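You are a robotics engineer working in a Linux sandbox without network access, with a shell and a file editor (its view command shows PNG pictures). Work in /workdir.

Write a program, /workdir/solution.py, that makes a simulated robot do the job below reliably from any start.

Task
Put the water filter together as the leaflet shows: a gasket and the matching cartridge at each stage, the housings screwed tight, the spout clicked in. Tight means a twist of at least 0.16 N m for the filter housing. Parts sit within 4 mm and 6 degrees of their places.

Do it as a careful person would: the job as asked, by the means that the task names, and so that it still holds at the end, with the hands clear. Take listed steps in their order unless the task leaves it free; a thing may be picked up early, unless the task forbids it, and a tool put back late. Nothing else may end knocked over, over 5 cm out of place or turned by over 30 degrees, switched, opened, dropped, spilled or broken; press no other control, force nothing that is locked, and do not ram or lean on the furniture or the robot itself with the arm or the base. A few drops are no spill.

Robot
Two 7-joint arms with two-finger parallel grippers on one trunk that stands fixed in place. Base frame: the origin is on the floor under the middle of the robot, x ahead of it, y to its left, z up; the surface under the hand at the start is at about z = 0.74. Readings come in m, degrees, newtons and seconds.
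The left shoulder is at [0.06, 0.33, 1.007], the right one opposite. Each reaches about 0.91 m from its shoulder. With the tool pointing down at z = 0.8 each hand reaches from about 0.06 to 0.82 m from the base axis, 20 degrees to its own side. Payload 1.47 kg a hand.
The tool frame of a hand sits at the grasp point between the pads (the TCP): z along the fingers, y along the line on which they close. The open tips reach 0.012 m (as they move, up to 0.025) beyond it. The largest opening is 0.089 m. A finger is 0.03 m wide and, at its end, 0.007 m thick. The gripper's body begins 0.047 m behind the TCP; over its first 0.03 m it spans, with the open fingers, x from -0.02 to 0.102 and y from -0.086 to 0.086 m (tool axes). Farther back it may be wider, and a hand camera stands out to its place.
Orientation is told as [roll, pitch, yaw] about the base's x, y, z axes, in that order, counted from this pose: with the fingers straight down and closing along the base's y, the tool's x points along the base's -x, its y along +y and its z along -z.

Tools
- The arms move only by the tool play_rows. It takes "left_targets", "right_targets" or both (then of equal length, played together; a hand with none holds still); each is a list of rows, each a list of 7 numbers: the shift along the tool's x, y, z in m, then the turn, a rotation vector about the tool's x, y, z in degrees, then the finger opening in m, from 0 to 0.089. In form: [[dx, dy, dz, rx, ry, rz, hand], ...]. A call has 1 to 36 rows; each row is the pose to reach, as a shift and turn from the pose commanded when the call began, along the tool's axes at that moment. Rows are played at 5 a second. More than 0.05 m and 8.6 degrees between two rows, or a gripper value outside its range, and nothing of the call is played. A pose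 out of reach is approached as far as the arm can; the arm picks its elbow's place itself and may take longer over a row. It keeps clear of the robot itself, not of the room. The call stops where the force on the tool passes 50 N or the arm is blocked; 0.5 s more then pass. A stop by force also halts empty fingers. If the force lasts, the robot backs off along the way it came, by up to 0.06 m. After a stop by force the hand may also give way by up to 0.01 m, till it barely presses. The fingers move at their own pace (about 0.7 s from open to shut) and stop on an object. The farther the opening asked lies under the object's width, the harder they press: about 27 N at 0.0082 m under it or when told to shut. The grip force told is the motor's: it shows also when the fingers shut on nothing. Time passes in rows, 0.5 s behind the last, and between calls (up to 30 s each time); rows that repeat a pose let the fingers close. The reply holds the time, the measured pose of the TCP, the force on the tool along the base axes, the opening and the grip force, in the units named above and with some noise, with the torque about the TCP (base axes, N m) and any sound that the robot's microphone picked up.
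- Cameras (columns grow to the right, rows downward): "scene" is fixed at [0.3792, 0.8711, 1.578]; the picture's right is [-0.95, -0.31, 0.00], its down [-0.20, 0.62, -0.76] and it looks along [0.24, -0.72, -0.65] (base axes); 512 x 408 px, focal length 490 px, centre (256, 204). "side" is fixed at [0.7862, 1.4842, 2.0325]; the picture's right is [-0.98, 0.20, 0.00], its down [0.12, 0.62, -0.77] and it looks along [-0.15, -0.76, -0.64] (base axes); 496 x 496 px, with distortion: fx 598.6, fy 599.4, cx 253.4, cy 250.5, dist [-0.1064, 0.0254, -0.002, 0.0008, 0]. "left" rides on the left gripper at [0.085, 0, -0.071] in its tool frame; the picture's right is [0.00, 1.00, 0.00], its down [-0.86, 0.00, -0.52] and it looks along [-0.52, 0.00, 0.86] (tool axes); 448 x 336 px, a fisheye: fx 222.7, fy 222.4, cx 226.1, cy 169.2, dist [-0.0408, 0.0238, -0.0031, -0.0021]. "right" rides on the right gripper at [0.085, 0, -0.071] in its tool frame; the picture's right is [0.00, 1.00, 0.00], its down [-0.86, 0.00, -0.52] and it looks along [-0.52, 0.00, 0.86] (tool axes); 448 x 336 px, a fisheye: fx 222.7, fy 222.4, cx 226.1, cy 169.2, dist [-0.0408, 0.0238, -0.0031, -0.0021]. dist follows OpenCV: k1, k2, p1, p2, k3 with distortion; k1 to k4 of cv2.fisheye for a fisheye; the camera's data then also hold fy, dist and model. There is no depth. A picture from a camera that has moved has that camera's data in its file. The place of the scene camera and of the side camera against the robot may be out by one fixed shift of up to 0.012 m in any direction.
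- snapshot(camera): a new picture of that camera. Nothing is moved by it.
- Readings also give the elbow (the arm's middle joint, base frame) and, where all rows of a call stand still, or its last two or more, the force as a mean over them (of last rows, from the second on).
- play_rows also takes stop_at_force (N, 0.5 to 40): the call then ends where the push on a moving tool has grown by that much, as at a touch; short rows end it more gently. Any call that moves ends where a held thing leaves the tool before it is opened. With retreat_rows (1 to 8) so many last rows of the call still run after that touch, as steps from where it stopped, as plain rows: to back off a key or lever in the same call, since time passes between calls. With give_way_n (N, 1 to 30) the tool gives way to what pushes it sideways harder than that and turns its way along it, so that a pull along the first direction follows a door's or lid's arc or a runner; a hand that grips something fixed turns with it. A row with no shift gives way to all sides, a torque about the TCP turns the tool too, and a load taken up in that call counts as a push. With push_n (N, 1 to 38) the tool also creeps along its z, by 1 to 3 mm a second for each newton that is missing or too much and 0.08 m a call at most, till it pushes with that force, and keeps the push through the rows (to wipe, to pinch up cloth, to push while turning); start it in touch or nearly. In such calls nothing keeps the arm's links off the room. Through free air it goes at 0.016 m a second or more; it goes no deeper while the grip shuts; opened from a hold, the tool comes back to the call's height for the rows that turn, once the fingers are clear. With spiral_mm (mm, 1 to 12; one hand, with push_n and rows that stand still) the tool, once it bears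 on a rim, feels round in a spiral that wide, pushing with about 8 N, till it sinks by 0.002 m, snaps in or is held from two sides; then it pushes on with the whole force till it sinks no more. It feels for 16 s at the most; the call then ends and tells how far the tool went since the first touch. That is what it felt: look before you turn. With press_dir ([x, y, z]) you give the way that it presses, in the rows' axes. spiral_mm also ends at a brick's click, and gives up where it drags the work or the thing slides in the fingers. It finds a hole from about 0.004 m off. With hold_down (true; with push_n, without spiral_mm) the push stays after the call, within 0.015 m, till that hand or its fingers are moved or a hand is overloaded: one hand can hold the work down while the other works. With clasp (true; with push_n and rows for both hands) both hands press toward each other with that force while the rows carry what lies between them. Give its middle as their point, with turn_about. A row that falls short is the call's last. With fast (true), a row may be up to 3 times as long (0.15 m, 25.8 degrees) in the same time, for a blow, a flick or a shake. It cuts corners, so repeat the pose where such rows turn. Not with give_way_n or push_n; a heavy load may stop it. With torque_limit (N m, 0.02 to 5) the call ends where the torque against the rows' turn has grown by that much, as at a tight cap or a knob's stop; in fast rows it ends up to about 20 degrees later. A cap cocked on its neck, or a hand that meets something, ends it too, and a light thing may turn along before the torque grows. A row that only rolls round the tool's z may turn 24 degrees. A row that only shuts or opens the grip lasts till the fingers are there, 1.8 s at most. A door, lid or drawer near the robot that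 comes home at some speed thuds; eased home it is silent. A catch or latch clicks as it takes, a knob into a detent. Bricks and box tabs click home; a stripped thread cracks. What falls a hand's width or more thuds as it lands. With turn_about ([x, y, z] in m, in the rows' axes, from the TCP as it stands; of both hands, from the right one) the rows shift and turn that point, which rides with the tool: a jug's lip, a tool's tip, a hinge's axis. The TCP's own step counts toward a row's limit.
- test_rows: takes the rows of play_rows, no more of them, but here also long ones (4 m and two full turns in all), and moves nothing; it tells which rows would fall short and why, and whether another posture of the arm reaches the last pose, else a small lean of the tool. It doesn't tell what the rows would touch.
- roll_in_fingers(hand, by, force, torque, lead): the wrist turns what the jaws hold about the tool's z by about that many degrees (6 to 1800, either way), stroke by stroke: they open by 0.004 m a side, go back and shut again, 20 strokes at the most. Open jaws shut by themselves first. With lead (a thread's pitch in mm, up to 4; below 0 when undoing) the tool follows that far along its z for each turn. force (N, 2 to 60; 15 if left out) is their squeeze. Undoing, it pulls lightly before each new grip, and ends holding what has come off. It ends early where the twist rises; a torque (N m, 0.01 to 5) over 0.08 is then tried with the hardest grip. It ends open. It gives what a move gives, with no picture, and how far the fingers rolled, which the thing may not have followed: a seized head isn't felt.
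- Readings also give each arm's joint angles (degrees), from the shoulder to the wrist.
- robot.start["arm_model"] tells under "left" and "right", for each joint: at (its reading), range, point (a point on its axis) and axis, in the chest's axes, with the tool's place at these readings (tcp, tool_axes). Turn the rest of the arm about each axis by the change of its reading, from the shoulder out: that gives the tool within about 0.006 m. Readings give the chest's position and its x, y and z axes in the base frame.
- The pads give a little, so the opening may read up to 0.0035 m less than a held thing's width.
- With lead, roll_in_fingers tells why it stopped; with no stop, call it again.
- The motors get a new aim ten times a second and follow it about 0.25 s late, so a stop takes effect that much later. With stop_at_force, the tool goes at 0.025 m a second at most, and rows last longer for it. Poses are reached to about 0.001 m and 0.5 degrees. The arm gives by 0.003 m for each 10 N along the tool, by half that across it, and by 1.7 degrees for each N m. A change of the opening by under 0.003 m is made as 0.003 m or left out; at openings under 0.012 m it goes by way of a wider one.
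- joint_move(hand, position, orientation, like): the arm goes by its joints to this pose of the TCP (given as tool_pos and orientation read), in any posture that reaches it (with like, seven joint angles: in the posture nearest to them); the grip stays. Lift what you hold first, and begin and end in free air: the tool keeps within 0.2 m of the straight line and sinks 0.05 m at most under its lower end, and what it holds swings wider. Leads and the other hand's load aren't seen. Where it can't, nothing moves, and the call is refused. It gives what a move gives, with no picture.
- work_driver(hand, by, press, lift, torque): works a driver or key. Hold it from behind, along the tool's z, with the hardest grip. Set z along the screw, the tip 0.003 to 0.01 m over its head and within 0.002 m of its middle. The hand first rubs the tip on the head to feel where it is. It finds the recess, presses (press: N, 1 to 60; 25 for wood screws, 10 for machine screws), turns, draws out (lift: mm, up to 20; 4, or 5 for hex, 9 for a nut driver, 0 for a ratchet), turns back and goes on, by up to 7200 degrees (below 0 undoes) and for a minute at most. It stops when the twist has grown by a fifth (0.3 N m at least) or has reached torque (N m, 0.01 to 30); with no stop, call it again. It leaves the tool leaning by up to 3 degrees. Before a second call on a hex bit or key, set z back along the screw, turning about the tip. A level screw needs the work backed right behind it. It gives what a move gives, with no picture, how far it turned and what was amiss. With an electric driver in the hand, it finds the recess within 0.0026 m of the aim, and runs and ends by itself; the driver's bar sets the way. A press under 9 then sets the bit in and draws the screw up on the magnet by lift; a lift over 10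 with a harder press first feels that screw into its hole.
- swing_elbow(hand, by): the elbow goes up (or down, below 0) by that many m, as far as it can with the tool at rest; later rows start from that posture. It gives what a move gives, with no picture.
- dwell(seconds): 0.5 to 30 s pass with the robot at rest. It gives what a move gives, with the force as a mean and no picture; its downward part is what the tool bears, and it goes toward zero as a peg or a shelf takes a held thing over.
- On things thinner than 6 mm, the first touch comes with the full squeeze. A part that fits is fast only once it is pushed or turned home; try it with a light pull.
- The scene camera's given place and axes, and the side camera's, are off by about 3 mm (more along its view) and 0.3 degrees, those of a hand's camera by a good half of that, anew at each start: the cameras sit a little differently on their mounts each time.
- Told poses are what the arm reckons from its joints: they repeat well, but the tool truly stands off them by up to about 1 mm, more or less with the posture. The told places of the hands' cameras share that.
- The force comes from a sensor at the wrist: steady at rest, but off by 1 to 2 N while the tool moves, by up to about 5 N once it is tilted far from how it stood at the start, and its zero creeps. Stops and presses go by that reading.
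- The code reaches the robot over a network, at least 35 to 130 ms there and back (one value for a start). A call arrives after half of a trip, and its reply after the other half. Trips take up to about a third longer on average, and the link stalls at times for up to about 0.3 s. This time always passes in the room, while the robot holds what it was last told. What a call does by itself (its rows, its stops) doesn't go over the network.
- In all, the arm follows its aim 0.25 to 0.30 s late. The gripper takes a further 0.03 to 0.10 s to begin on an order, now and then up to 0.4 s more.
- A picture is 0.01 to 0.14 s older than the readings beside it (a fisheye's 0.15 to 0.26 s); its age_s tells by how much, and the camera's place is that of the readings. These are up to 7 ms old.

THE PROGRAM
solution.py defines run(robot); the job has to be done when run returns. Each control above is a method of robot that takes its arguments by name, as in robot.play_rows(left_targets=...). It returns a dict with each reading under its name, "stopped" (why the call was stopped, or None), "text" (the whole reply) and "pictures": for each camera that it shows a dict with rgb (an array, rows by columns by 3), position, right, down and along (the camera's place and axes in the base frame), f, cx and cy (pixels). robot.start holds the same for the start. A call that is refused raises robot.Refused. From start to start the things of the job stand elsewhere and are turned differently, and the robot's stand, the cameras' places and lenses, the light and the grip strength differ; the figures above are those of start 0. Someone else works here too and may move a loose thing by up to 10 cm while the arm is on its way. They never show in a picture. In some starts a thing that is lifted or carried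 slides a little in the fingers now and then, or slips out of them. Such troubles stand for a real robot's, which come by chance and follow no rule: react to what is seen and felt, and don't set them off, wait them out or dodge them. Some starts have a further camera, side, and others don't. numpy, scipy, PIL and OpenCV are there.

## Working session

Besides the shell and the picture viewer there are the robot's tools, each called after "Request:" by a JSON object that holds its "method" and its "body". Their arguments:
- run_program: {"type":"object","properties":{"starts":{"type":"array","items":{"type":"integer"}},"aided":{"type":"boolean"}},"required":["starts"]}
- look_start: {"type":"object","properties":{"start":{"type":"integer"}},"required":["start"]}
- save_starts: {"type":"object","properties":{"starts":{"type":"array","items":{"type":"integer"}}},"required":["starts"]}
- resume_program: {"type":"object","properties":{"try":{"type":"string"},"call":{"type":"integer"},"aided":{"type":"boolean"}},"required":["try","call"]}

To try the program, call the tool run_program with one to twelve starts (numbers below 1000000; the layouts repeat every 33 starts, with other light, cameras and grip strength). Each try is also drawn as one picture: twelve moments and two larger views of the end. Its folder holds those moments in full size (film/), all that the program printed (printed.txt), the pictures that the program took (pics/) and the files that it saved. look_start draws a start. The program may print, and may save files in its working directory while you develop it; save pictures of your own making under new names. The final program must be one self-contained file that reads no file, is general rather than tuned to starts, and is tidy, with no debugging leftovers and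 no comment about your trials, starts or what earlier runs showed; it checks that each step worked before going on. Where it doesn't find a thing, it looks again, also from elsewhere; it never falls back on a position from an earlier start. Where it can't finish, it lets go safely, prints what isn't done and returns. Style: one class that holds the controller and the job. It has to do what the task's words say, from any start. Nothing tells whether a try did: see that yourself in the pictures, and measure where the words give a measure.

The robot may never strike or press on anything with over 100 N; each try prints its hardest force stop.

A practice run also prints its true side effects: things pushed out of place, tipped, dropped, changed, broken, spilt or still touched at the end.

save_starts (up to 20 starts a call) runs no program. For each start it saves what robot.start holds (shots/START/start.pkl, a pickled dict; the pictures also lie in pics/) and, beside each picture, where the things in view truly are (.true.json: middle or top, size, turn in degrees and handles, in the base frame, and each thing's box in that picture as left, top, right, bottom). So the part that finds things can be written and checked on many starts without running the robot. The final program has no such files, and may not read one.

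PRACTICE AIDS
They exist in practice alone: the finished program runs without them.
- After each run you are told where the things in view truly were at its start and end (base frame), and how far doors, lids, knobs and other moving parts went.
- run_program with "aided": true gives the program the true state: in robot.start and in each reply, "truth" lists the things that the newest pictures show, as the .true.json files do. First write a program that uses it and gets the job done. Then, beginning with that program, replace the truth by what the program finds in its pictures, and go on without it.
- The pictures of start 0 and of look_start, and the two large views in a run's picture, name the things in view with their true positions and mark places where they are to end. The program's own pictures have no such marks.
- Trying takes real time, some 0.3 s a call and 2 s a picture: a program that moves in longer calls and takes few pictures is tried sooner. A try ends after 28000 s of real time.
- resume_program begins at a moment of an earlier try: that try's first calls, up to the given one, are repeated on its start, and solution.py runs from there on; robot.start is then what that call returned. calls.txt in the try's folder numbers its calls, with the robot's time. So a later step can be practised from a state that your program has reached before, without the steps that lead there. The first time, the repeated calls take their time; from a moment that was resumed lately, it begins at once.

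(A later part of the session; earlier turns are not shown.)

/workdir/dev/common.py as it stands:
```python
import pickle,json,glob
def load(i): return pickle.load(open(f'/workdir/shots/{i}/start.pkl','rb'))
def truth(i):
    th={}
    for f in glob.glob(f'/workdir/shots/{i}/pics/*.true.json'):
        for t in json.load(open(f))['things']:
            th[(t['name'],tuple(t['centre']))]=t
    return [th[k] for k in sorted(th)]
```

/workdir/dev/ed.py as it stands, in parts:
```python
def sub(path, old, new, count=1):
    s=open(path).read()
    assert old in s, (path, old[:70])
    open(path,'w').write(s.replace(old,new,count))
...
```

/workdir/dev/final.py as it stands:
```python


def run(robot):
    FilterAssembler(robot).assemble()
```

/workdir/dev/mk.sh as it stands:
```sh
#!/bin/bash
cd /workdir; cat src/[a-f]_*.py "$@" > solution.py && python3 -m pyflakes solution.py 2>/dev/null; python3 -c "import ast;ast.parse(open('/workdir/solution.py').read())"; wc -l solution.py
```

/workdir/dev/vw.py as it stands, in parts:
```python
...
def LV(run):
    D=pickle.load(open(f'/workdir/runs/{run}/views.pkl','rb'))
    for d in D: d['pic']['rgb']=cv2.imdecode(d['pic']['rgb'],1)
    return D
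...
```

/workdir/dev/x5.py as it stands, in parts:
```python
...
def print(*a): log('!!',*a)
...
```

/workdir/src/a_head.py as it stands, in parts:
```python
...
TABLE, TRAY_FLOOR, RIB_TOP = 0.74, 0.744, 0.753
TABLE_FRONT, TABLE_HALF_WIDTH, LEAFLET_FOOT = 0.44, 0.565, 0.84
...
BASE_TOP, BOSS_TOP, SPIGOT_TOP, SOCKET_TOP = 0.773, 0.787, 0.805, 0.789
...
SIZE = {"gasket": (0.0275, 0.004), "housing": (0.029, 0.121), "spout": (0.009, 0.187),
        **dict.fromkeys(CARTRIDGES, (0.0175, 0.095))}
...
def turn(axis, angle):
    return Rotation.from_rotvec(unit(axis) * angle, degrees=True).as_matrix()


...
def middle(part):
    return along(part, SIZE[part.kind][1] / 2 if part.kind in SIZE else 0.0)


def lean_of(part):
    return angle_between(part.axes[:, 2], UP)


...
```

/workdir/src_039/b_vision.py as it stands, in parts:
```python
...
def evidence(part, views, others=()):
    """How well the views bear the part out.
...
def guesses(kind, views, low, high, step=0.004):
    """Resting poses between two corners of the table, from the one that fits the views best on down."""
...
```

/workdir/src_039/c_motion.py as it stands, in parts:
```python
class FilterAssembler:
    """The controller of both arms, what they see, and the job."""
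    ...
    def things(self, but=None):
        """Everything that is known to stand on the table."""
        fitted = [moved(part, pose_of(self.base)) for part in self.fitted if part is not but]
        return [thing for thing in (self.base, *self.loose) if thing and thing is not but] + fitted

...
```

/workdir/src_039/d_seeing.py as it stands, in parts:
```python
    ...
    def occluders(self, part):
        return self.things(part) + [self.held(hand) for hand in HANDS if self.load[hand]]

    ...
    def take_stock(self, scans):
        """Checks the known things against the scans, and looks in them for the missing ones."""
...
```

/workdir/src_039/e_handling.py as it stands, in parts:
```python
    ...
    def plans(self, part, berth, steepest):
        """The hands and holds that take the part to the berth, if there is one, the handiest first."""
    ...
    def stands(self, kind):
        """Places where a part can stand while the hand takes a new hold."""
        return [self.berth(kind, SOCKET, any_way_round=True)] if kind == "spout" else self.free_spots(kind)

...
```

```bash
cd /workdir; cat src/b_vision.py
```

```text
# ---------------------------------------------------------------------- outlines
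# A shape is a table of edge points: place, tangent, the two faces that meet there, and rounding.

def edge_table(points, tangents, front, back, radius):
    columns = np.broadcast_arrays(points, tangents, front, back)
    return np.hstack([*columns, np.full((len(points), 1), radius)])


def crease(points, one, two, radius=0.0):
    return np.vstack([edge_table(points, np.cross(a, b), a, b, radius) for a, b in ((one, two), (two, one))])


def tube(line, radius):
    tangents = unit(np.gradient(line, axis=0))
    return np.vstack([edge_table(line, way * tangents, 0.0, 0.0, radius) for way in (1, -1)])


def frame_shape(half, z, face, rounding=0.0):
    """The four level edges of a box's top or bottom face."""
    tables = []
    for out in heading(np.arange(0, 360, 90.0)):
        side = np.cross(UP, out)
        span = abs(side[:2]) @ half - 0.006
        line = out * (abs(out[:2]) @ half - rounding) + np.outer(np.linspace(-span, span, int(span / 0.005)), side)
        tables.append(crease(line + z * UP - rounding * face, out, face, rounding))
    return np.vstack(tables)


def drum_shape(radius, low, high):
    out = heading(np.arange(0, 360, 12.0))
    line = np.outer(np.linspace(low + 0.003, high - 0.003, 2 + int((high - low) / 0.007)), UP)
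    return np.vstack([tube(line, radius), crease(radius * out + low * UP, out, -UP),
                      crease(radius * out + high * UP, out, UP)])


def rim_shape(radius, z, face, near_side=False):
    """The round edge of a level face, wherever that face shows; or only where the wall under it shows too."""
    out = heading(np.arange(0, 360, 12.0))
    return edge_table(abs(radius) * out + z * UP, np.sign(radius) * np.cross(face, out), face, -out * near_side, 0.0)


SHAPES = {"base": frame_shape(BASE_HALF, BASE_TOP - TABLE, UP, 0.004),
          "tray": np.vstack([frame_shape(TRAY_HALF, RIB_TOP - TABLE, UP), frame_shape(TRAY_HALF, 0, -UP)]),
          "gasket": tube(0.0254 * heading(np.arange(0, 360, 10.0)) + 0.0023 * UP, 0.0031),
          "spout": np.vstack([tube(spout_line(), TUBE_RADIUS), drum_shape(0.009, 0.015, 0.052),
                              tube(np.linspace(0.002 * UP, 0.011 * UP, 4), TUBE_RADIUS)]),
          "housing": np.vstack([drum_shape(0.0286, 0.103, 0.118), rim_shape(0.026, 0.1205, UP, near_side=True),
                                drum_shape(0.029, 0.001, 0.0145), rim_shape(-0.0235, 0.0145, UP),
                                rim_shape(-0.0235, 0.001, -UP)]),
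          **dict.fromkeys(CARTRIDGES, np.vstack([drum_shape(0.0186, 0.001, 0.095),
                                                 rim_shape(0.0187, 0.095, UP, near_side=True)]))}

# The colour map of each kind, and for some the mix of red, green and blue in which they outshine what is round them.
COLOUR = {"base": "white", "tray": "green", "gasket": "red", "housing": "white", "spout": "chrome",
          "sediment": "white", "carbon": "black", "mineral": "blue"}
MIX = {"base": (0, 0, 1), "tray": (-1, 1, 0), "gasket": (0.5, -1.25, 0)}

# What proves a thing to be there: in a search, the least share of its outline with an edge on it and the least
# contrast; in a look at where it should be, the least score.
PROOF = {"base": (0.4, 0.2, 0.4), "tray": (0.4, 0.2, 0.4), "gasket": (0.5, 0.4, 0.55),
         "housing": (0.48, 0.24, 0.46), "spout": (0.22, 0.38, 0.55),
         "sediment": (0.55, 0.35, 0.56), "carbon": (0.55, 0.35, 0.7), "mineral": (0.55, 0.35, 0.7)}


def outline(shape, foot, axes, eye):
    """The edge points, the way out of the silhouette at each, and whether each is on the silhouette.

    `foot` and `axes` may hold many poses at once.
    """
    points, tangents, front, back, radius = shape[:, :3], shape[:, 3:6], shape[:, 6:9], shape[:, 9:12], shape[:, 12:]
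    rays = points - (eye - foot)[..., None, :] @ axes
    shown = ((rays * front).sum(-1) <= 0) & ((rays * back).sum(-1) >= 0)
    out = np.cross(rays, tangents)
    distance = np.sqrt((out ** 2).sum(-1, keepdims=True)) + 1e-9
    out /= distance
    sine = np.minimum(radius / distance, 0.7)
    points = points + radius * (np.sqrt(1 - sine ** 2) * out - sine * np.cross(tangents, out))
    to_base = np.swapaxes(axes, -1, -2)
    return foot[..., None, :] + points @ to_base, out @ to_base, shown & (distance[..., 0] > 2 * radius[:, 0])


# ---------------------------------------------------------------------- pictures

def ramp(x, zero, one):
    return np.clip((x - zero) / (one - zero), 0, 1)


def chroma(rgb):
    red, green, blue = np.log(cv2.GaussianBlur(rgb, (0, 0), 0.6) + 4).transpose(2, 0, 1)
    return red - green, blue - green


def balanced(rgb):
    """The picture with exposure and colour cast evened out on the table's wood."""
    rgb = rgb.astype(np.float32)
    red, blue = chroma(rgb)
    wood = (abs(red - 0.43) < 0.2) & (abs(blue + 0.58) < 0.17)
    return rgb * np.float32(WOOD / np.median(rgb[wood], 0)) if wood.sum() > 1000 else rgb


def colour_maps(rgb):
    red, blue = chroma(rgb)
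    light = rgb.max(-1)
    green = ramp(red, 0.2, 0.08) * ramp(blue, -0.08, -0.16) * ramp(red + blue, -0.1, -0.24) * ramp(light, 210, 180)
    smooth = cv2.GaussianBlur(rgb, (0, 0), 0.8)
    detail = np.linalg.norm(cv2.morphologyEx(smooth, cv2.MORPH_GRADIENT, np.ones((3, 3))), axis=-1)
    plain = np.maximum(green, ramp(red - blue, 0.55, 0.8))
    pale = ramp(rgb[..., 2], 85, 125) * ramp(abs(red - 0.11), 0.25, 0.15) * ramp(blue, -0.42, -0.3)
    grey = ramp(red + blue, -0.22, -0.1) * ramp(red, 0.45, 0.3) * ramp(blue - red, 0.5, 0.3)
    return {"green": green, "white": pale * (1 - green), "black": grey * ramp(light, 110, 78),
            "red": ramp(red + blue, 0.15, 0.35) * ramp(red, 0.4, 0.6), "blue": ramp(blue - red, 0.25, 0.55),
            "chrome": ramp(cv2.GaussianBlur(detail * (1 - plain), (0, 0), 1.2), 6, 24)}


def project(view, points):
    local = (points - view.eye) @ view.axes
    off_axis = np.hypot(local[..., 0], local[..., 1]) + 1e-9
    angle = np.minimum(np.arctan2(off_axis, local[..., 2]), 1.5)
    bent = angle * np.polyval([*view.lens[::-1], 1], angle * angle)
    return local[..., :2] * (bent / off_axis)[..., None] * view.focal + view.centre


def sample(image, pixels):
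    """The image's values at these places; 0 outside it."""
    flat = pixels.reshape(-1, 2).astype(np.float32)
    padded = np.resize(flat, (len(flat) // 1024 + 1, 1024, 2))
    values = cv2.remap(image, padded, None, cv2.INTER_LINEAR)
    return values.reshape(-1, *image.shape[2:])[:len(flat)].reshape(pixels.shape[:-1] + image.shape[2:])


def new_view(picture, pose, gap):
    """A picture of a hand's fisheye, with a mask of the pixels that the gripper leaves free."""
    rgb = balanced(picture["rgb"])
    view = SimpleNamespace(pose=pose, rgb=rgb, maps=colour_maps(rgb), eye=np.array(picture["position"], float),
                           axes=np.array([picture["right"], picture["down"], picture["along"]], float).T,
                           focal=np.array([picture["f"], picture.get("fy", picture["f"])]),
                           centre=np.array([picture["cx"], picture["cy"]]) - 0.5, lens=list(picture["dist"])[:4])
    view.free = np.zeros(rgb.shape[:2], np.float32)
    cv2.circle(view.free[2:-2, 2:-2], tuple(int(v) - 2 for v in view.centre), int(0.97 * view.focal[0]), 1, -1)
    mask_gripper(view, pose, gap)
    return view


def mask_gripper(view, pose, gap):
    for corners in gripper_blocks(gap):
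        hull = cv2.convexHull(project(view, pose[0] + corners @ pose[1].T).round().astype(np.int32))
        cv2.fillConvexPoly(view.free, hull, 0)
        cv2.polylines(view.free, [hull], True, 0, 4)


def gripper_blocks(gap):
    """Convex blocks in the tool frame that cover the fingers and the palm."""
    tip, half = tip_reach(gap), gap / 2
    knuckle = np.interp(gap, [0, 0.04, 0.066, 0.089], [0.052, 0.070, 0.081, 0.088])
    blocks = [list(product((-0.03, 0.031), np.linspace(-0.056, 0.056, 7), (-0.047, -0.06)))]
    for side in (1, -1):
        root = list(product((-0.016, 0.016), side * np.array([half - 0.001, half + 0.018]), [tip - 0.046]))
        blocks.append(root + list(product((-0.016, 0.016), side * np.array([half - 0.001, half + 0.008]), [tip])))
        blocks.append(root + list(product((-0.012, 0.012), side * np.array([0.03, knuckle]), (tip - 0.07, -0.075))))
    return [np.array(block) for block in blocks]


def remount(view, change):
    """Shifts and turns the camera on its hand by a small change, told in the tool's axes."""
    frame = view.pose[1]
    view.eye = view.eye + frame @ change[:3]
    view.axes = Rotation.from_rotvec(frame @ change[3:]).as_matrix() @ view.axes


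def in_sight(view, points, others):
    """How far each point is in the picture, clear of the gripper and not behind one of the other things."""
    way = points[:, None] + np.arange(0.004, 0.16, 0.005)[:, None] * unit(view.eye - points)[:, None]
    clear = np.all([(distance_to(thing, way) > 0).all(1) for thing in others], 0)
    return clear & (sample(view.free, project(view, points)) > 0.99)


def silhouette(part, view, others):
    """The points of the part's outline that are in sight, the way out at each, and their share of the whole."""
    points, out, shown = outline(SHAPES[part.kind], part.foot, part.axes, view.eye)
    seen = in_sight(view, points[shown], others)
    if part.kind == "housing":
        seen &= in_sight(view, points[shown], [new_part("cap", *pose_of(part))])
    return points[shown][seen], out[shown][seen], seen.sum() / (len(seen) + 1)


def find_edges(view, mix, points, out, reach):
    """Looks `reach` pixels to both sides of each point for the edge.

    Gives the size of a pixel there, the edge's offset in pixels, and how much it is to be trusted.
    """
    pixels = project(view, points)
    across = project(view, points + 1e-4 * out) - pixels
    pixel_size = 1e-4 / np.linalg.norm(across, axis=-1)
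    steps = np.arange(-reach - 1, reach + 1.1, 0.5)
    lines = pixels[:, None] + steps[:, None] * unit(across)[:, None]
    profile = gaussian_filter1d(sample(view.rgb, lines), 1.0, axis=1)
    slope = profile[:, :-2] - profile[:, 2:]
    slope = np.linalg.norm(slope, axis=-1) if mix is None else slope @ mix
    steps, rows = steps[1:-1], np.arange(len(points))
    best = 1 + np.argmax((slope * (1 - 0.6 * (steps / reach) ** 2))[:, 1:-1], 1)
    before, peak, after = (slope[rows, best + k] for k in (-1, 0, 1))
    offset = steps[best] + np.clip(0.25 * (after - before) / np.maximum(2 * peak - before - after, 1e-3), -0.5, 0.5)
    free = sample(view.free, lines[rows, best + 1]) * sample(view.free, pixels)
    return pixel_size, offset, ramp(peak, 3, 12) * (free > 0.99)


def refine(part, views, spread, reaches=(5, 3, 2, 2), others=(), frame=np.eye(3), camera_spread=0.0):
    """Moves the part until its outline lies on the edges in the views.

    `spread` tells how far it may be off: along the axes of `frame`, and round them in degrees.
    With a `camera_spread` the camera's mounting is fitted too, and its change is returned.
    """
    spread = np.r_[spread[:3], np.radians(spread[3:]), 0.3, camera_spread * np.repeat([0.002, 0.004], 3)] + 1e-9
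    total = np.zeros(13)
    for reach in reaches:
        pivot, lines = middle(part), []
        for view in views:
            (points, out, _), tool = silhouette(part, view, others), view.pose[1]
            if len(points):
                pixel_size, offset, trust = find_edges(view, MIX.get(part.kind), points, out, reach)
                effects = np.c_[out @ frame, np.cross(points - pivot, out) @ frame, pixel_size,
                                -out @ tool, -np.cross(points - view.eye, out) @ tool] / pixel_size[:, None]
                lines.append(np.c_[effects * spread, offset, trust])
        if not lines:
            break
        effects, offset, trust = np.split(np.vstack(lines), [13, 14], axis=1)
        miss = offset
        for tolerance in np.geomspace(reach, 0.15 * reach, 6):
            weighted = effects * trust / (1 + (miss / tolerance) ** 2) ** 2
            step = np.linalg.solve(weighted.T @ effects + np.eye(13), (weighted * offset).sum(0) - total)
            miss = offset - effects @ step[:, None]
        total = (total + step) * (np.arange(13) != 6)
        step *= spread
        swing = Rotation.from_rotvec(frame @ step[3:6]).as_matrix()
        part.foot, part.axes = pivot + frame @ step[:3] + swing @ (part.foot - pivot), swing @ part.axes
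        for view in views if camera_spread else ():
            remount(view, step[7:])
    return (total * spread)[7:]


def evidence(part, views, others=()):
    """How well the views bear the part out.

    Gives the share of its outline that is in sight, the share of that with an edge right on it,
    and how sharply the part's colour ends there.
    """
    colour, mix = COLOUR[part.kind], MIX.get(part.kind)
    shares, scores = [], [np.zeros((1, 2))]
    for view in views:
        points, out, share = silhouette(part, view, others)
        shares.append(share)
        if len(points):
            _, offset, trust = find_edges(view, mix, points, out, 2)
            inner = sample(view.maps[colour], project(view, points - 0.0025 * out))
            outer = sample(view.maps[colour], project(view, points + 0.005 * out))
            scores.append(np.c_[trust * (abs(offset) < 1), inner - outer])
    return (max(shares), *np.vstack(scores).mean(0))


def score_of(part, views, others):
    share, edges, contrast = evidence(part, views, others)
    return (edges + contrast / 2) * (share > 0.15)


def best_fit(parts, views, spread, others, frame=np.eye(3)):
    """Fits each guess to the views and gives the one that explains the most; the first is the likeliest beforehand."""
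    def merit(part):
        refine(part, views, spread, (5, 3, 2, 2), others, frame)
        share, edges, contrast = evidence(part, views, others)
        return share * (edges + contrast / 2 - 0.2 + 0.05 * (part is parts[0]))

    return max(parts, key=merit)


def resting_poses(kind):
    """The ways in which a thing can rest on the table or in a tray: (height of its foot, axes)."""
    yaws = [turn(UP, yaw) for yaw in np.arange(0, 360, 7.5)]
    if kind in ("base", "tray"):
        return [(TABLE, turn(UP, yaw)) for yaw in np.arange(-48, 49, 3) * (1 if kind == "base" else 1.9)]
    if kind == "gasket":
        return [(z, np.eye(3)) for z in (RIB_TOP, TRAY_FLOOR - 0.002, BASE_TOP)]
    if kind == "spout":
        on_its_side = [(height, turn([way, 0, 0], tilt)) for way in (1, -1)
                       for height, tilt in ((0.008, 90), (0.022, 96), (0.036, 100), (0.05, 105), (0.005, 80))]
        on_its_nozzle = [(height, turn([0, -1, 0], tilt)) for height, tilt in ((0.054, 86), (0.038, 79))]
        return [(TABLE + height, yaw @ axes) for yaw in yaws for height, axes in on_its_side + on_its_nozzle]
    lying = [(TRAY_FLOOR - 0.001 + SIZE[kind][0], yaw @ turn([0, -1, 0], 90)) for yaw in yaws]
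    return [(TRAY_FLOOR - 0.001, np.eye(3))] + lying[:48 if kind == "housing" else 24]


def guesses(kind, views, low, high, step=0.004):
    """Resting poses between two corners of the table, from the one that fits the views best on down."""
    xs, ys = (np.arange(a - 0.14, b + 0.14, step) for a, b in zip(low, high))
    grid = np.stack([*np.meshgrid(xs, ys, indexing="ij"), np.zeros((len(xs), len(ys)))], -1)
    eye = np.mean([view.eye for view in views], 0) - at_height((np.array(low) + high) / 2, 0)

    @cache
    def plane(level):
        pixels = [project(view, grid + level * step * UP) for view in views]
        free = [sample(view.free, p) for view, p in zip(views, pixels)]
        seen = sum(sample(view.maps[COLOUR[kind]], p) * f for view, p, f in zip(views, pixels, free))
        return seen / np.maximum(sum(free), min(2, len(views)))

    found = []
    for z, axes in resting_poses(kind):
        centre = at_height(middle(new_part(kind, z * UP, axes)), 0)
        points, out, shown = outline(SHAPES[kind], z * UP - centre, axes, eye)
        score = np.zeros(grid.shape[:2], np.float32)
        for depth, sign in ((-0.003, 1), (0.007, -1)):
            for i, j, level in ((points + depth * out)[shown] / step).round().astype(int):
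                score += sign * np.roll(plane(level), (-i, -j), (0, 1))
        score *= ((grid[..., :2] >= low) & (grid[..., :2] <= high)).all(-1) / shown.sum()
        peaks = (score == cv2.dilate(score, np.ones((7, 7)))) & (score > 0.1)
        found += [(s, new_part(kind, p + z * UP - centre, axes)) for s, p in zip(score[peaks], grid[peaks])]
    return sorted(found, key=lambda entry: -entry[0])


def ribbing(housing, views, height):
    """How strongly the housing's band at this height shows the cap's 22 ribs."""
    strengths = [0.0]
    for view in views:
        angles = bearing((view.eye - along(housing, height)) @ housing.axes) + np.arange(-50, 51, 2.0)
        pixels = project(view, along(housing, height) + 0.0285 * heading(angles) @ housing.axes.T)
        if sample(view.free, pixels).min() > 0.99:
            shade = np.log(sample(view.rgb, pixels).mean(-1) + 4)
            ripple = np.clip(shade - gaussian_filter1d(shade, 4), -0.03, 0.03)
            strengths.append(abs(ripple @ np.exp(22j * np.radians(angles))))
    return sum(strengths) / max(1, len(strengths) - 1)


def has_cap_at_foot(housing, views):
    """Whether a lying housing has been taken for the wrong way round."""
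    return ribbing(housing, views, 0.009) > ribbing(housing, views, 0.112)
```

```bash
cd /workdir; dev/mk.sh dev/final.py; python3 dev/lint.py; for d in runs/0[23][0-9]_* runs/04[01]_*; do f=$d/printed.txt; [ -f $f ] || continue; n=$(grep -c "slipped" $f); h=$(grep -c "housing slipped" $f); e=$(tail -1 $f | cut -c1-50); echo "$(basename $d) slips=$n housing=$h | $e"; done | column -c 200 | head -100
```

```text
1565 solution.py
unused run
no such set() unused set()
long lines 0bash: column: command not found
```

```bash
cd /workdir; grep -B3 "housing slipped" runs/0[23]*/log.txt runs/040*/log.txt | cut -c1-230 | head -90
```

```text
runs/026_start29/log.txt-     v56 housing OK 1 ev 0.75 0.76 0.33 sc 0.93 [740.1 -363.4 804.5] err [0.1 -0.4 0.5] tilt 0.0/0
runs/026_start29/log.txt-   500/311 grip right housing lean 10 twist 201 gap 0.0581 25.7 miss [0.1 -0.2 -0.3] Fz 0.6
runs/026_start29/log.txt-   503/314 play_rows STOP stopped in row 5 (right hand): the held thing left the tool; the commanded pose is now the measured one
runs/026_start29/log.txt:!! Trouble: the housing slipped out of the fingers.
--
runs/031_start154/log.txt-   929/558 grip right housing lean 0 twist 339 gap 0.0576 27.9 miss [-0.4 -0.1 0.1] Fz 0.0
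runs/031_start154/log.txt-   934/562 lower to [726.0] got [528.2 -76.2 776.8] F [-1.1, -0.1, 7.1] gap 0.0368 5.3 lean 1 twist 285
runs/031_start154/log.txt-   935/563 play_rows STOP stopped in row 2 (right hand): the held thing left the tool; the commanded pose is now the measured one
runs/031_start154/log.txt:!! Trouble: the housing slipped out of the fingers.
```

```bash
cd /workdir; for d in runs/0[23][0-9]_* runs/04[01]_*; do f=$d/printed.txt; [ -f $f ] || continue; n=$(grep -c "slipped" $f); h=$(grep -c "housing slipped" $f); e=$(tail -1 $f | cut -c1-14); echo -n "$(basename $d):$n/$h:$e; "; done; echo; grep -h "slipped" runs/0[23]*/printed.txt runs/040*/printed.txt | sort | uniq -c; sed -n 1,12p runs/039_start228/printed.txt; ls runs/039_start228
```

```text
020_start13:0/0:Refused: row 8; 020_start17:0/0:Refused: row 4; 020_start2:0/0:; 020_start8:0/0:Refused: row 2; 021_start10:0/0:; 021_start13:0/0:; 021_start14:0/0:; 021_start17:0/0:; 021_start18:0/0:; 021_start28:0/0:; 021_start3:0/0:; 021_start30:0/0:; 021_start31:0/0:; 021_start4:0/0:; 021_start5:0/0:; 021_start8:0/0:; 022_start0:1/0:FAILED; 022_start17:0/0:FAILED; 022_start2:0/0:FAILED; 022_start30:0/0:FAILED; 023_start0:4/0:The water filt; 023_start17:5/0:The water filt; 023_start30:2/0:Not done: clic; 023_start41:3/0:The water filt; 023_start45:2/0:The water filt; 023_start51:1/0:The water filt; 024_start107:0/0:The water filt; 024_start140:0/0:The water filt; 024_start30:0/0:The water filt; 024_start51:0/0:The water filt; 024_start83:0/0:The water filt; 025_start100:1/0:The water filt; 025_start101:0/0:Not done: put ; 025_start102:0/0:The water filt; 025_start104:1/0:The water filt; 025_start108:1/0:The water filt; 025_start112:2/0:Not done: seat; 025_start116:2/0:Not done: seat; 025_start120:0/0:Not done: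 put ; 025_start127:0/0:Not done: put ; 025_start129:1/0:The water filt; 025_start130:0/0:Not done: seat; 025_start131:1/0:The water filt; 026_start101:0/0:The water filt; 026_start112:0/0:The water filt; 026_start116:0/0:The water filt; 026_start120:1/0:The water filt; 026_start127:0/0:The water filt; 026_start130:0/0:The water filt; 026_start22:0/0:The water filt; 026_start23:0/0:The water filt; 026_start25:0/0:The water filt; 026_start26:0/0:The water filt; 026_start27:0/0:The water filt; 026_start29:1/1:The water filt; 027_start0:1/0:Not done: clic; 027_start10:1/0:Not done: clic; 027_start12:1/0:Not done: clic; 027_start17:1/0:Not done: clic; 027_start6:1/0:Not done: clic; 027_start8:1/0:Not done: clic; 028_start0:1/0:The water filt; 028_start10:1/0:The water filt; 028_start12:1/0:The water filt; 028_start17:1/0:The water filt; 028_start6:1/0:The water filt; 028_start8:1/0:The water filt; 029_start10:1/0:The water filt; 029_start12:2/0:The water filt; 029_start14:1/0:Not done: clic; 029_start140:1/0:Not done: clic; 029_start17:1/0:Not done: clic; 029_start41:1/0:The water filt; 029_start45:1/0:Not done: clic; 029_start83:1/0:The water filt; 030_start14:1/0:The water filt; 030_start140:1/0:The water filt; 030_start17:1/0:The water filt; 030_start45:1/0:The water filt; 031_start150:0/0:The water filt; 031_start153:0/0:The water filt; 031_start154:4/1:The water filt; 031_start155:0/0:The water filt; 031_start157:1/0:The water filt; 031_start158:1/0:The water filt; 031_start160:0/0:The water filt; 031_start162:0/0:The water filt; 031_start163:0/0:The water filt; 031_start164:1/0:Not done: put ; 031_start167:0/0:The water filt; 031_start178:7/0:Not done: seat; 032_start164:0/0:; 033_start178:0/0:; 034_start178:0/0:CRASHED; 035_start178:0/0:The water filt; 036_start0:3/0:The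 water filt; 036_start154:3/0:Not done: seat; 036_start164:3/0:The water filt; 036_start17:3/0:The water filt; 036_start178:3/0:The water filt; 036_start41:2/0:Not done: seat; 037_start178:0/0:; 038_start0:2/0:The water filt; 038_start154:2/0:The water filt; 038_start164:2/0:The water filt; 038_start17:2/0:The water filt; 038_start178:2/0:The water filt; 038_start41:2/0:The water filt; 039_start200:1/0:The water filt; 039_start201:0/0:The water filt; 039_start202:1/0:The water filt; 039_start203:1/0:The water filt; 039_start207:0/0:The water filt; 039_start211:1/0:The water filt; 039_start216:0/0:The water filt; 039_start219:0/0:The water filt; 039_start224:0/0:The water filt; 039_start226:1/0:The water filt; 039_start228:1/1:Not done: put ; 039_start230:1/1:The water filt; 040_start203:1/0:The water filt; 040_start224:0/0:The water filt; 040_start226:3/0:The water filt; 040_start228:0/0:The water filt; 041_start228:0/0:0.0301 17.8; 
      9 Trouble: the carbon slipped out of the fingers.
     61 Trouble: the gasket slipped out of the fingers.
      4 Trouble: the housing slipped out of the fingers.
      6 Trouble: the mineral slipped out of the fingers.
      2 Trouble: the sediment slipped out of the fingers.
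     25 Trouble: the spout slipped out of the fingers.
      1 Trying again: the gasket slipped out of the fingers.
Trouble: the fingers missed the gasket.
Trouble: the housing slipped out of the fingers.
Trouble: no housing is to be found.
Trouble: no housing is to be found.
Trouble: no housing is to be found.
Trouble: no housing is to be found.
Trouble: no housing is to be found.
Trouble: no housing is to be found.
Trouble: no housing is to be found.
Trouble: no housing is to be found.
Trouble: no housing is to be found.
Trouble: no housing is to be found.
calls.txt
film
film.png
pics
printed.txt
solution.py
```

```bash
cd /workdir; head -5 runs/039_start230/calls.txt | cut -c1-250; for s in 200 202 203 211 226 228 230; do echo "== $s: $(grep slipped runs/039_start$s/printed.txt)"; grep -n -B4 "held thing left" runs/039_start$s/calls.txt | cut -c1-170 | tail -5; done
```

```text
1 0.1 s test_rows
2 1.5 s play_rows
3 1.5 s test_rows
4 2.9 s play_rows
5 3.0 s snapshot
== 200: Trouble: the carbon slipped out of the fingers.
== 202: Trouble: the gasket slipped out of the fingers.
== 203: Trouble: the mineral slipped out of the fingers.
== 211: Trouble: the carbon slipped out of the fingers.
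== 226: Trouble: the gasket slipped out of the fingers.
== 228: Trouble: the housing slipped out of the fingers.
== 230: Trouble: the housing slipped out of the fingers.
```

```bash
cd /workdir; cat dev/vw.py; cat dev/q20.py; cat dev/ed.py; cat dev/pm.py; cat dev/mk2.sh; ls dev; nproc
```

```text
import sys,glob,pickle; sys.path.insert(0,'/workdir/dev')
from pv import *
def LV(run):
    D=pickle.load(open(f'/workdir/runs/{run}/views.pkl','rb'))
    for d in D: d['pic']['rgb']=cv2.imdecode(d['pic']['rgb'],1)
    return D
def mk(d):
    v=V(d); remount(v,d['mount']); v.things=[SimpleNamespace(**t) for t in d['things']]; v.load=d['load'] and moved(SimpleNamespace(**d['load']),v.pose); v.truth=d['truth']; v.gap=d['gap']; v.tag=d['tag']; return v
if __name__=='__main__':
    ims=[];tags=[]
    for a in sys.argv[2:]:
        run,idx=a.split(':'); D=LV(run)
        for i in eval('['+idx+']'):
            v=mk(D[i]); ims.append(draw(v,[v.load] if v.load and 'd' in sys.argv[1] else [],2)); tags.append(f'{run[4:]} v{i} {D[i]["tag"][:14]}')
    n=int(sys.argv[1][0]); mont(ims,n,'/workdir/view/v1.png',min(1,1900/n/896),tags)
import sys,pickle,time,glob; sys.path.insert(0,'/workdir/dev')
import common
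from vw import LV, mk
exec(''.join(open(f).read() for f in sorted(glob.glob('/workdir/src/[a-f]_*.py'))))
np.set_printoptions(precision=3,suppress=True,linewidth=220)
def mm(v): return '['+' '.join('%5.1f'%(1000*x) for x in np.atleast_1d(v))+']'
class R:
    def __init__(s,i): s.start={k:v for k,v in common.load(i).items() if k!='pictures'}
def world(run,things,c=None):
    s=FilterAssembler(R(int(run.split('start')[1])%33)); s.base=things[0]; s.table_middle=s.base.foot[1]
    s.loose=[x for x in things[1:] if c is None or not (x.kind=='gasket' and np.linalg.norm(x.foot-c)<0.03)]
    return s
if sys.argv[1]=='drop':
  for run,i,D,t in pickle.load(open('q18.pkl','rb')):
    vs=[mk(d) for d in D]; c=np.array(t['centre'],float); s=world(run,vs[-1].things,c)
    g=[g for _,g in guesses('gasket',vs,c[:2]-0.1,c[:2]+0.1) if np.linalg.norm(middle(g)-c)<0.025][0]
    ok=s.locate(g,vs); cr=s.crowds(g); s.loose.append(g); t0=time.process_time()
    P=s.plans(g,s.berth('gasket',STAGES[1]),26)
    print(run[:3],run[9:],i,t['centre'][2],t['tilt'],ok,cr,mm(middle(g)-c),'%.1f'%lean_of(g),'cpu %.1f'%(time.process_time()-t0),len(P),
      ['%s%s lean %d d %.1f'%(h[0],'W' if grasp_of(l)==WALL else 'O',angle_between(l.axes[:,2],-UP),1000*middle(l)[2]) for h,l in P[:3]])
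else:
  for f in sorted(glob.glob('/workdir/runs/03[016]_*/views.pkl')):
    run=f.split('/')[-2]; D=LV(run); idx=[i for i,d in enumerate(D) if d['tag'].startswith('survey')]
    if len(idx)<10: continue
    last=idx[-2]; vs=[mk(d) for d in D[last-2:last+1]]; things=mk(D[idx[-1]+1]).things; out=[]
    T={tuple(t['centre']) for d in D[last-2:last+1] for t in d['truth'] if 'gasket' in t['name']}
    for c in map(np.array,T):
        s=world(run,things,c)
        G=[g for _,g in guesses('gasket',vs,c[:2]-0.05,c[:2]+0.05) if np.linalg.norm(middle(g)-c)<0.025]
        if not G: out.append('none'); continue
        g=G[0]; ok=s.locate(g,vs); out.append('%s %s %.0f'%(ok,mm(middle(g)-c),lean_of(g)))
    print(run,*out)
def sub(path, old, new, count=1):
    s=open(path).read()
    assert old in s, (path, old[:70])
    open(path,'w').write(s.replace(old,new,count))
def between(path, a, b, new):
    s=open(path).read(); i=s.index(a); j=s.index(b,i) if b else len(s)
    open(path,'w').write(s[:i]+new+s[j:])
A,B,C,D,E,F=['/workdir/src/'+n for n in('a_head.py','b_vision.py','c_motion.py','d_seeing.py','e_handling.py','f_job.py')]
import sys,glob,cv2,numpy as np
run,lo,hi=sys.argv[1],int(sys.argv[2]),int(sys.argv[3]); n=int(sys.argv[4]) if len(sys.argv)>4 else 4
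F=sorted((int(f.split('/')[-1].split('_')[0]),f) for f in glob.glob(f'/workdir/runs/{run}/pics/*.png')); F=[f for i,f in F if lo<=i<=hi]
I=[]
for f in F:
    im=cv2.resize(cv2.imread(f),(448,336)); cv2.putText(im,f.split('/')[-1],(5,18),0,0.6,(0,255,255),2); I.append(im)
while len(I)%n: I.append(0*I[0])
cv2.imwrite('/workdir/view/v1.png',np.vstack([np.hstack(I[i:i+n]) for i in range(0,len(I),n)]))
#!/bin/bash
cd /workdir/dev; (python3 -W ignore mock.py "list($1)[::2]" $2 > /tmp/m0a.txt & python3 -W ignore mock.py "list($1)[1::2]" $2 > /tmp/m0b.txt; wait); cat /tmp/m0a.txt /tmp/m0b.txt | grep -v "put together" | cut -c1-220
_resume.py
al.py
all.pkl
cam.py
colstat.py
common.py
dbg.py
dbg2.py
dbg3.py
ds.py
e1.py
ed.py
exp1.py
exp10.py
exp11.py
exp12.py
exp2.py
exp3.py
exp4.py
exp5.py
exp6.py
exp7.py
exp8.py
exp9.py
final.py
fk.py
g1.py
g2.py
lg.sh
lib0.py
lint.py
m2.py
m3.py
m4.py
mk.sh
mk2.sh
mkds.py
mock.py
mont.py
pm.py
probe.py
pv.py
q1.py
q10.py
q11.py
q12.py
q13.py
q14.py
q15.py
q16.py
q17.py
q18.pkl
q18.py
q19.py
q2.py
q20.py
q21.py
q3.py
q4.py
q5.py
q6.py
q7.py
q8.py
q9.pkl
q9.py
rs.py
s1.py
s2.py
s3.py
s4.py
survey.py
sv.pkl
sv.py
t1.py
t2.py
t3.py
t4.py
t5.py
t6.py
t7.py
t8.py
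up.py
vw.py
x1.py
x2.py
x3.py
x4.py
x5.py
z1.py
2
```

```bash
cd /workdir; for s in 0 10 12 14 17 6; do echo "== $s"; grep -n "DROP\|scan\|housing" runs/042_start$s/log.txt | awk '/DROP/{n=0} {if(n++<9) print}' | tail -9 | cut -c1-170; done
```

```text
== 0
186:   DROP E [644.1 136.2 910.1] -> [('fil', '[425.0 -12.0 29.0]', 90), ('fil', '[555.0 154.0 786.0]', 109), ('fil', '[634.0 213.0 783.0]', 106)]
188:   631/436 scan (0,) {}
189:     v97 housing NO 3 ev 0.99 0.26 0.14 sc 0.33 [770.7 165.1 800.5] err [136.7 -47.9 17.5] tilt 0.0/106
190:     v97 housing NO 3 ev 0.99 0.30 0.26 sc 0.43 [551.0 164.5 774.4] err [-4.0 10.5 -11.6] tilt 84.2/109
191:   646/448 scan (0.35,) {}
196:     v100 housing NO 3 ev 0.97 0.46 0.27 sc 0.60 [633.3 215.6 771.4] err [-0.7 2.6 -11.6] tilt 95.2/106
197:     v100 housing NO 3 ev 0.97 0.42 0.28 sc 0.56 [631.4 215.0 771.5] err [-2.6 2.0 -11.5] tilt 93.2/106
198:     v100 housing NO 3 ev 0.99 0.32 0.26 sc 0.45 [618.3 211.8 770.6] err [-15.7 -1.2 -12.4] tilt 91.6/106
199:     v100 housing NO 3 ev 0.99 0.32 0.14 sc 0.39 [575.3 301.8 769.6] err [-58.7 88.8 -13.4] tilt 91.6/106
== 10
239:   DROP D [646.2 195.2 904.9] -> [('sed', '[646.0 102.0 836.0]', 7), ('min', '[645.0 -69.0 835.0]', 180), ('fil', '[-250.0 460.0 29.0]', 90), ('fil', '[478.0 166.0 29
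241:   807/582 scan (0.35,) {}
245:     v122 housing NO 3 ev 0.92 0.33 0.07 sc 0.37 [643.4 186.4 800.5] err [6.4 19.4 -6.5] tilt 0.0/25
246:     v122 housing NO 3 ev 0.96 0.26 0.07 sc 0.29 [571.5 194.3 771.4] err [-65.5 27.3 -35.6] tilt 90.6/25
247:     v122 housing NO 3 ev 0.98 0.31 0.10 sc 0.36 [569.6 203.8 772.7] err [-67.4 36.8 -34.3] tilt 90.8/25
251:   814/591 scan (0,) {}
252:   837/603 scan (-0.35,) {}
255:     v128 housing NO 3 ev 0.93 0.25 0.07 sc 0.28 [492.2 -310.1 770.8] err [-144.8 -477.1 -36.2] tilt 88.4/25
256:     v128 housing NO 3 ev 0.99 0.26 0.06 sc 0.29 [519.8 -549.9 773.2] err [-117.2 -716.9 -33.8] tilt 92.0/25
== 12
223:   DROP C [621.1 55.6 909.3] -> [('fil', '[667.0 119.0 806.0]', 159), ('fil', '[141.0 308.0 29.0]', 90), ('fil', '[557.0 64.0 787.0]', 110)]
225:   556/417 scan (0,) {}
226:     v97 housing NO 3 ev 0.99 0.35 0.15 sc 0.43 [471.5 2.3 770.2] err [-85.5 -61.7 -16.8] tilt 92.5/110
227:     v97 housing NO 3 ev 0.99 0.34 0.12 sc 0.40 [465.9 18.5 771.1] err [-91.1 -45.5 -15.9] tilt 87.3/110
228:     v97 housing NO 3 ev 0.99 0.37 0.09 sc 0.42 [507.3 34.0 773.1] err [-49.7 -30.0 -13.9] tilt 86.9/110
229:     v97 housing NO 3 ev 0.97 0.35 0.10 sc 0.40 [707.8 135.2 772.6] err [40.8 16.2 -33.4] tilt 90.1/159
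230:   565/426 scan (0.35,) {}
235:     v100 housing NO 3 ev 0.98 0.36 0.06 sc 0.39 [668.1 132.9 800.5] err [1.1 13.9 -5.5] tilt 0.0/159
236:     v100 housing NO 3 ev 0.94 0.26 0.13 sc 0.32 [476.1 129.8 772.0] err [-80.9 65.8 -15.0] tilt 89.1/110
== 14
150:   DROP C [622.8 105.7 909.9] -> [('fil', '[545.0 -43.0 29.0]', 90), ('fil', '[-97.0 403.0 29.0]', 90), ('fil', '[548.0 16.0 785.0]', 109)]
152:   498/372 scan (0,) {}
153:     v87 housing NO 3 ev 0.99 0.34 0.14 sc 0.41 [535.3 3.4 772.5] err [-12.7 -12.6 -12.5] tilt 89.2/109
154:   507/381 scan (0.35,) {}
159:     v90 housing NO 3 ev 0.90 0.31 0.07 sc 0.34 [763.2 538.9 773.1] err [215.2 522.9 -11.9] tilt 88.7/109
160:   520/392 scan (-0.35,) {}
163:     v93 housing NO 3 ev 0.99 0.33 0.09 sc 0.37 [491.3 -388.1 771.5] err [-56.7 -404.1 -13.5] tilt 90.0/109
164:   533/403 scan (0,) {'yaws': (0, 35, 75, 120), 'distance': 0.3}
165:     v97 housing NO 4 ev 0.97 0.28 0.11 sc 0.33 [792.7 85.9 771.7] err [244.7 69.9 -13.3] tilt 92.0/109
== 17
154:   DROP C [621.0 6.3 909.9] -> [('fil', '[183.0 401.0 29.0]', 90), ('fil', '[455.0 64.0 768.0]', 90), ('fil', '[619.0 6.0 942.0]', 3)]
156:   512/377 scan (0,) {}
157:   520/386 scan (0.35,) {}
162:     v90 housing NO 3 ev 0.81 0.26 0.01 sc 0.26 [570.1 61.6 800.5] err [20.1 48.6 15.5] tilt 0.0/108
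163:     v90 housing NO 3 ev 0.85 0.27 0.13 sc 0.33 [531.5 55.4 800.5] err [-18.5 42.4 15.5] tilt 0.0/108
164:   533/397 scan (-0.35,) {}
167:     v93 housing NO 3 ev 0.99 0.28 0.09 sc 0.33 [493.2 -626.2 770.5] err [-56.8 -639.2 -14.5] tilt 86.7/108
168:     v93 housing NO 3 ev 0.99 0.29 0.09 sc 0.34 [493.3 -627.9 769.7] err [-56.7 -640.9 -15.3] tilt 86.2/108
169:   547/408 scan (0,) {'yaws': (0, 35, 75, 120), 'distance': 0.3}
== 6
216:   DROP E [643.7 135.8 910.2] -> [('fil', '[451.0 156.0 768.0]', 90), ('fil', '[526.0 51.0 29.0]', 90), ('fil', '[595.0 199.0 786.0]', 110)]
218:   710/505 scan (0,) {}
219:     v111 housing NO 3 ev 0.99 0.48 0.15 sc 0.55 [473.1 49.3 770.3] err [22.1 -106.7 2.3] tilt 89.0/90
220:     v111 housing NO 3 ev 0.75 0.30 0.15 sc 0.38 [476.7 151.3 771.1] err [25.7 -4.7 3.1] tilt 89.9/90
221:     v111 housing NO 3 ev 0.99 0.46 0.15 sc 0.53 [472.6 49.2 771.0] err [21.6 -106.8 3.0] tilt 90.0/90
222:   727/517 scan (0.35,) {}
227:     v114 housing NO 3 ev 0.93 0.34 0.25 sc 0.47 [577.8 192.8 773.2] err [-17.2 -6.2 -12.8] tilt 94.2/110
228:     v114 housing NO 3 ev 0.99 0.28 0.18 sc 0.37 [569.0 196.9 773.1] err [-26.0 -2.1 -12.9] tilt 94.7/110
229:     v114 housing NO 3 ev 0.99 0.29 0.24 sc 0.42 [580.5 300.6 768.4] err [-14.5 101.6 -17.6] tilt 94.7/110
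```

```bash
cd /workdir/dev; cat > q22.py <<'EOF'
import sys,pickle,time,glob,re; sys.path.insert(0,'/workdir/dev')
import common
from vw import LV, mk
exec(''.join(open(f).read() for f in sorted(glob.glob('/workdir/src/[a-f]_*.py'))))
np.set_printoptions(precision=3,suppress=True,linewidth=220)
def mm(v): return '['+' '.join('%5.1f'%(1000*x) for x in np.atleast_1d(v))+']'
if sys.argv[1]=='collect':
    out=[]
    for f in sorted(glob.glob('/workdir/runs/%s_*/views.pkl'%sys.argv[2])):
        run=f.split('/')[-2]; D=pickle.load(open(f,'rb')); L=open(f.replace('views.pkl','log.txt')).read()
        seen=[]
        for m in re.finditer(r'(\d+)/(\d+) scan \(([-\d.]+),\) (.*)',L):
            c=int(m[2]); n=4 if 'yaws' in m[4] else 3
            idx=[i for i,d in enumerate(D) if int(d['t'].split('/')[1])>c][:n]
            if len(idx)<n: continue
            y=D[idx[0]]['things'][0]['foot'][1]+float(m[3])
            T={tuple(t['centre']):t for i in idx for t in D[i]['truth'] if ('housing' in t['name'] or 'cartr' in t['name']) and t['centre'][2]>0.7 and abs(t['centre'][1]-y)<0.2 and (8<t['tilt']<86 or 94<t['tilt']<172 or t['centre'][2]>0.85)}
            for c_,t in T.items():
                key=(m[3],n,tuple(np.round(np.array(c_)*100)))
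                if key in seen: continue
                seen.append(key); out.append((run,idx[0],[D[i] for i in idx],t,y)); print(run,idx[0],m[3],n,t['name'],t['centre'],t['tilt'],t['yaw'])
    pickle.dump(out,open('q22_%s.pkl'%sys.argv[2],'wb'))
EOF
python3 q22.py collect 042
```

```text
042_start0 67 0 3 filter housing [0.558, 0.091, 0.787] 111 -94.0
042_start0 76 0 4 filter housing [0.558, 0.091, 0.787] 111 -94.0
042_start0 95 0 3 filter housing [0.555, 0.154, 0.786] 109 -142.0
042_start0 98 0.35 3 filter housing [0.555, 0.154, 0.786] 109 -142.0
042_start0 98 0.35 3 filter housing [0.634, 0.213, 0.783] 106 21.0
042_start0 104 0 4 filter housing [0.555, 0.154, 0.786] 109 -142.0
042_start0 108 0.35 4 filter housing [0.555, 0.154, 0.786] 109 -142.0
042_start0 108 0.35 4 filter housing [0.634, 0.213, 0.783] 106 21.0
042_start10 120 0.35 3 filter housing [0.637, 0.167, 0.807] 25 47.0
042_start10 123 0 3 filter housing [0.637, 0.167, 0.807] 25 47.0
042_start10 129 0.35 4 filter housing [0.637, 0.167, 0.807] 25 47.0
042_start10 133 0 4 filter housing [0.637, 0.167, 0.807] 25 47.0
042_start12 47 0 3 filter housing [0.666, 0.119, 0.806] 159 90.0
042_start12 50 0.35 3 filter housing [0.666, 0.119, 0.806] 159 90.0
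042_start12 56 0 4 filter housing [0.666, 0.119, 0.806] 159 90.0
042_start12 60 0.35 4 filter housing [0.666, 0.119, 0.806] 159 90.0
042_start12 95 0 3 filter housing [0.557, 0.064, 0.787] 110 -93.0
042_start12 104 0 4 filter housing [0.557, 0.064, 0.787] 110 -93.0
042_start14 85 0 3 filter housing [0.548, 0.016, 0.785] 109 54.0
042_start14 94 0 4 filter housing [0.548, 0.016, 0.785] 109 54.0
042_start17 85 0 3 filter housing [0.55, 0.013, 0.785] 108 138.0
042_start17 94 0 4 filter housing [0.55, 0.013, 0.785] 108 138.0
042_start6 112 0.35 3 filter housing [0.595, 0.199, 0.786] 110 -177.0
042_start6 122 0.35 4 filter housing [0.595, 0.199, 0.786] 110 -177.0
```

```bash
cd /workdir/dev; python3 - <<'EOF'
from ed import *
sub(B,'''    lying = [(TRAY_FLOOR - 0.001 + SIZE[kind][0], yaw @ turn([0, -1, 0], 90)) for yaw in yaws]
    return [(TRAY_FLOOR - 0.001, np.eye(3))] + lying[:48 if kind == "housing" else 24]
''','''    lying = [(TRAY_FLOOR - 0.001 + SIZE[kind][0], yaw @ turn([0, -1, 0], 90)) for yaw in yaws]
    propped_on_base = [(BASE_TOP + 0.004 + SIZE[kind][0], yaw @ turn([0, -1, 0], 110)) for yaw in yaws]
    return [(TRAY_FLOOR - 0.001, np.eye(3))] + lying[:48 if kind == "housing" else 24] + propped_on_base
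''')
EOF
cat >> q22.py <<'EOF'
class R:
    def __init__(s,i): s.start={k:v for k,v in common.load(i).items() if k!='pictures'}
if sys.argv[1]=='find':
    for run,i,D,t,y in pickle.load(open('q22_%s.pkl'%sys.argv[2],'rb')):
        for d in D:
            if d['pic']['rgb'].ndim<3: d['pic']['rgb']=cv2.imdecode(d['pic']['rgb'],1)
        vs=[mk(d) for d in D]; c=np.array(t['centre'],float); things=vs[-1].things
        kind='housing' if 'housing' in t['name'] else t['name'].split()[0]
        s=FilterAssembler(R(int(run.split('start')[1])%33)); s.base=things[0]; s.table_middle=s.base.foot[1]
        s.loose=[x for x in things[1:] if not(x.kind==kind and np.linalg.norm(middle(x)-c)<0.04)]; n=len(s.loose)
        s.missing=lambda k: (k==kind)*(2-len(s.loose)+n)
        t0=time.process_time(); lo,hi=np.array([TABLE_FRONT+0.02,y-0.2]),np.array([LEAFLET_FOOT+0.02,y+0.2])
        G=guesses(kind,vs,lo,hi); rank=[j for j,(sc,g) in enumerate(G) if np.linalg.norm(middle(g)-c)<0.012 and abs(lean_of(g)-t['tilt'])<12][:3]
        old=list(s.loose); s.take_stock([(vs,lo,hi)]); new=[x for x in s.loose if not any(x is o for o in old)]
        r=[]
        for g in new:
            P=s.plans(g,None,110) if np.linalg.norm(middle(g)-c)<0.02 else []
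            Q=s.plans(g,s.stands(kind)[0],110) if P and s.stands(kind) else []
            r.append('%s %.0f ev %.2f %.2f plans %d/%d'%(mm(middle(g)-c),lean_of(g),*evidence(g,vs,s.occluders(g))[1:],len(P),len(Q)))
        print(run[9:],i,len(vs),t['centre'],t['tilt'],'rank',rank,'cpu %.0f'%(time.process_time()-t0),r)
EOF
python3 -W ignore q22.py find 042
```

```text
0 67 3 [0.558, 0.091, 0.787] 111 rank [4, 6, 8] cpu 3 ['[ -1.1  -0.7  -1.0] 110 ev 0.66 0.27 plans 26/10']
0 76 4 [0.558, 0.091, 0.787] 111 rank [1, 9, 37] cpu 3 ['[ -0.8  -0.3  -0.7] 111 ev 0.62 0.25 plans 28/10']
0 95 3 [0.555, 0.154, 0.786] 109 rank [0, 3, 29] cpu 3 ['[ -0.2  -0.5   0.7] 110 ev 0.64 0.37 plans 32/12']
0 98 3 [0.555, 0.154, 0.786] 109 rank [6, 121, 133] cpu 4 ['[ 77.8  59.6  -1.5] 106 ev 0.73 0.53 plans 0/0']
0 98 3 [0.634, 0.213, 0.783] 106 rank [0, 4, 5] cpu 5 ['[ -1.2   0.6   1.5] 106 ev 0.73 0.53 plans 12/5']
0 104 4 [0.555, 0.154, 0.786] 109 rank [0, 1, 5] cpu 4 ['[ -0.4  -0.5  -0.3] 110 ev 0.59 0.37 plans 32/12']
0 108 4 [0.555, 0.154, 0.786] 109 rank [14] cpu 5 ['[ 77.7  60.3  -2.4] 106 ev 0.76 0.42 plans 0/0']
0 108 4 [0.634, 0.213, 0.783] 106 rank [0, 2, 3] cpu 4 ['[ -1.3   1.3   0.6] 106 ev 0.76 0.42 plans 12/5']
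10 120 3 [0.637, 0.167, 0.807] 25 rank [] cpu 5 []
10 123 3 [0.637, 0.167, 0.807] 25 rank [] cpu 2 []
10 129 4 [0.637, 0.167, 0.807] 25 rank [] cpu 4 []
10 133 4 [0.637, 0.167, 0.807] 25 rank [] cpu 2 []
12 47 3 [0.666, 0.119, 0.806] 159 rank [] cpu 3 []
12 50 3 [0.666, 0.119, 0.806] 159 rank [] cpu 4 []
12 56 4 [0.666, 0.119, 0.806] 159 rank [] cpu 3 []
12 60 4 [0.666, 0.119, 0.806] 159 rank [] cpu 4 []
12 95 3 [0.557, 0.064, 0.787] 110 rank [6, 21, 35] cpu 3 []
12 104 4 [0.557, 0.064, 0.787] 110 rank [3, 7, 16] cpu 4 ['[ -0.7  -0.9   0.9] 109 ev 0.63 0.26 plans 26/14']
14 85 3 [0.548, 0.016, 0.785] 109 rank [0, 1, 10] cpu 3 ['[ -0.6   0.1  -0.4] 109 ev 0.68 0.28 plans 30/14']
14 94 4 [0.548, 0.016, 0.785] 109 rank [2, 4, 22] cpu 3 ['[ -0.0   0.3   0.9] 109 ev 0.65 0.29 plans 30/14']
17 85 3 [0.55, 0.013, 0.785] 108 rank [0, 1, 7] cpu 3 ['[ -0.7  -1.4  -0.8] 108 ev 0.66 0.44 plans 32/7']
17 94 4 [0.55, 0.013, 0.785] 108 rank [0, 1, 3] cpu 4 ['[ -0.6  -1.0   0.0] 109 ev 0.57 0.43 plans 32/6']
6 112 3 [0.595, 0.199, 0.786] 110 rank [0, 1, 2] cpu 4 ['[ -0.4  -0.4   0.8] 111 ev 0.76 0.56 plans 15/6']
6 122 4 [0.595, 0.199, 0.786] 110 rank [0, 1, 2] cpu 5 ['[ -0.4  -0.0   1.2] 110 ev 0.71 0.47 plans 15/6']
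```

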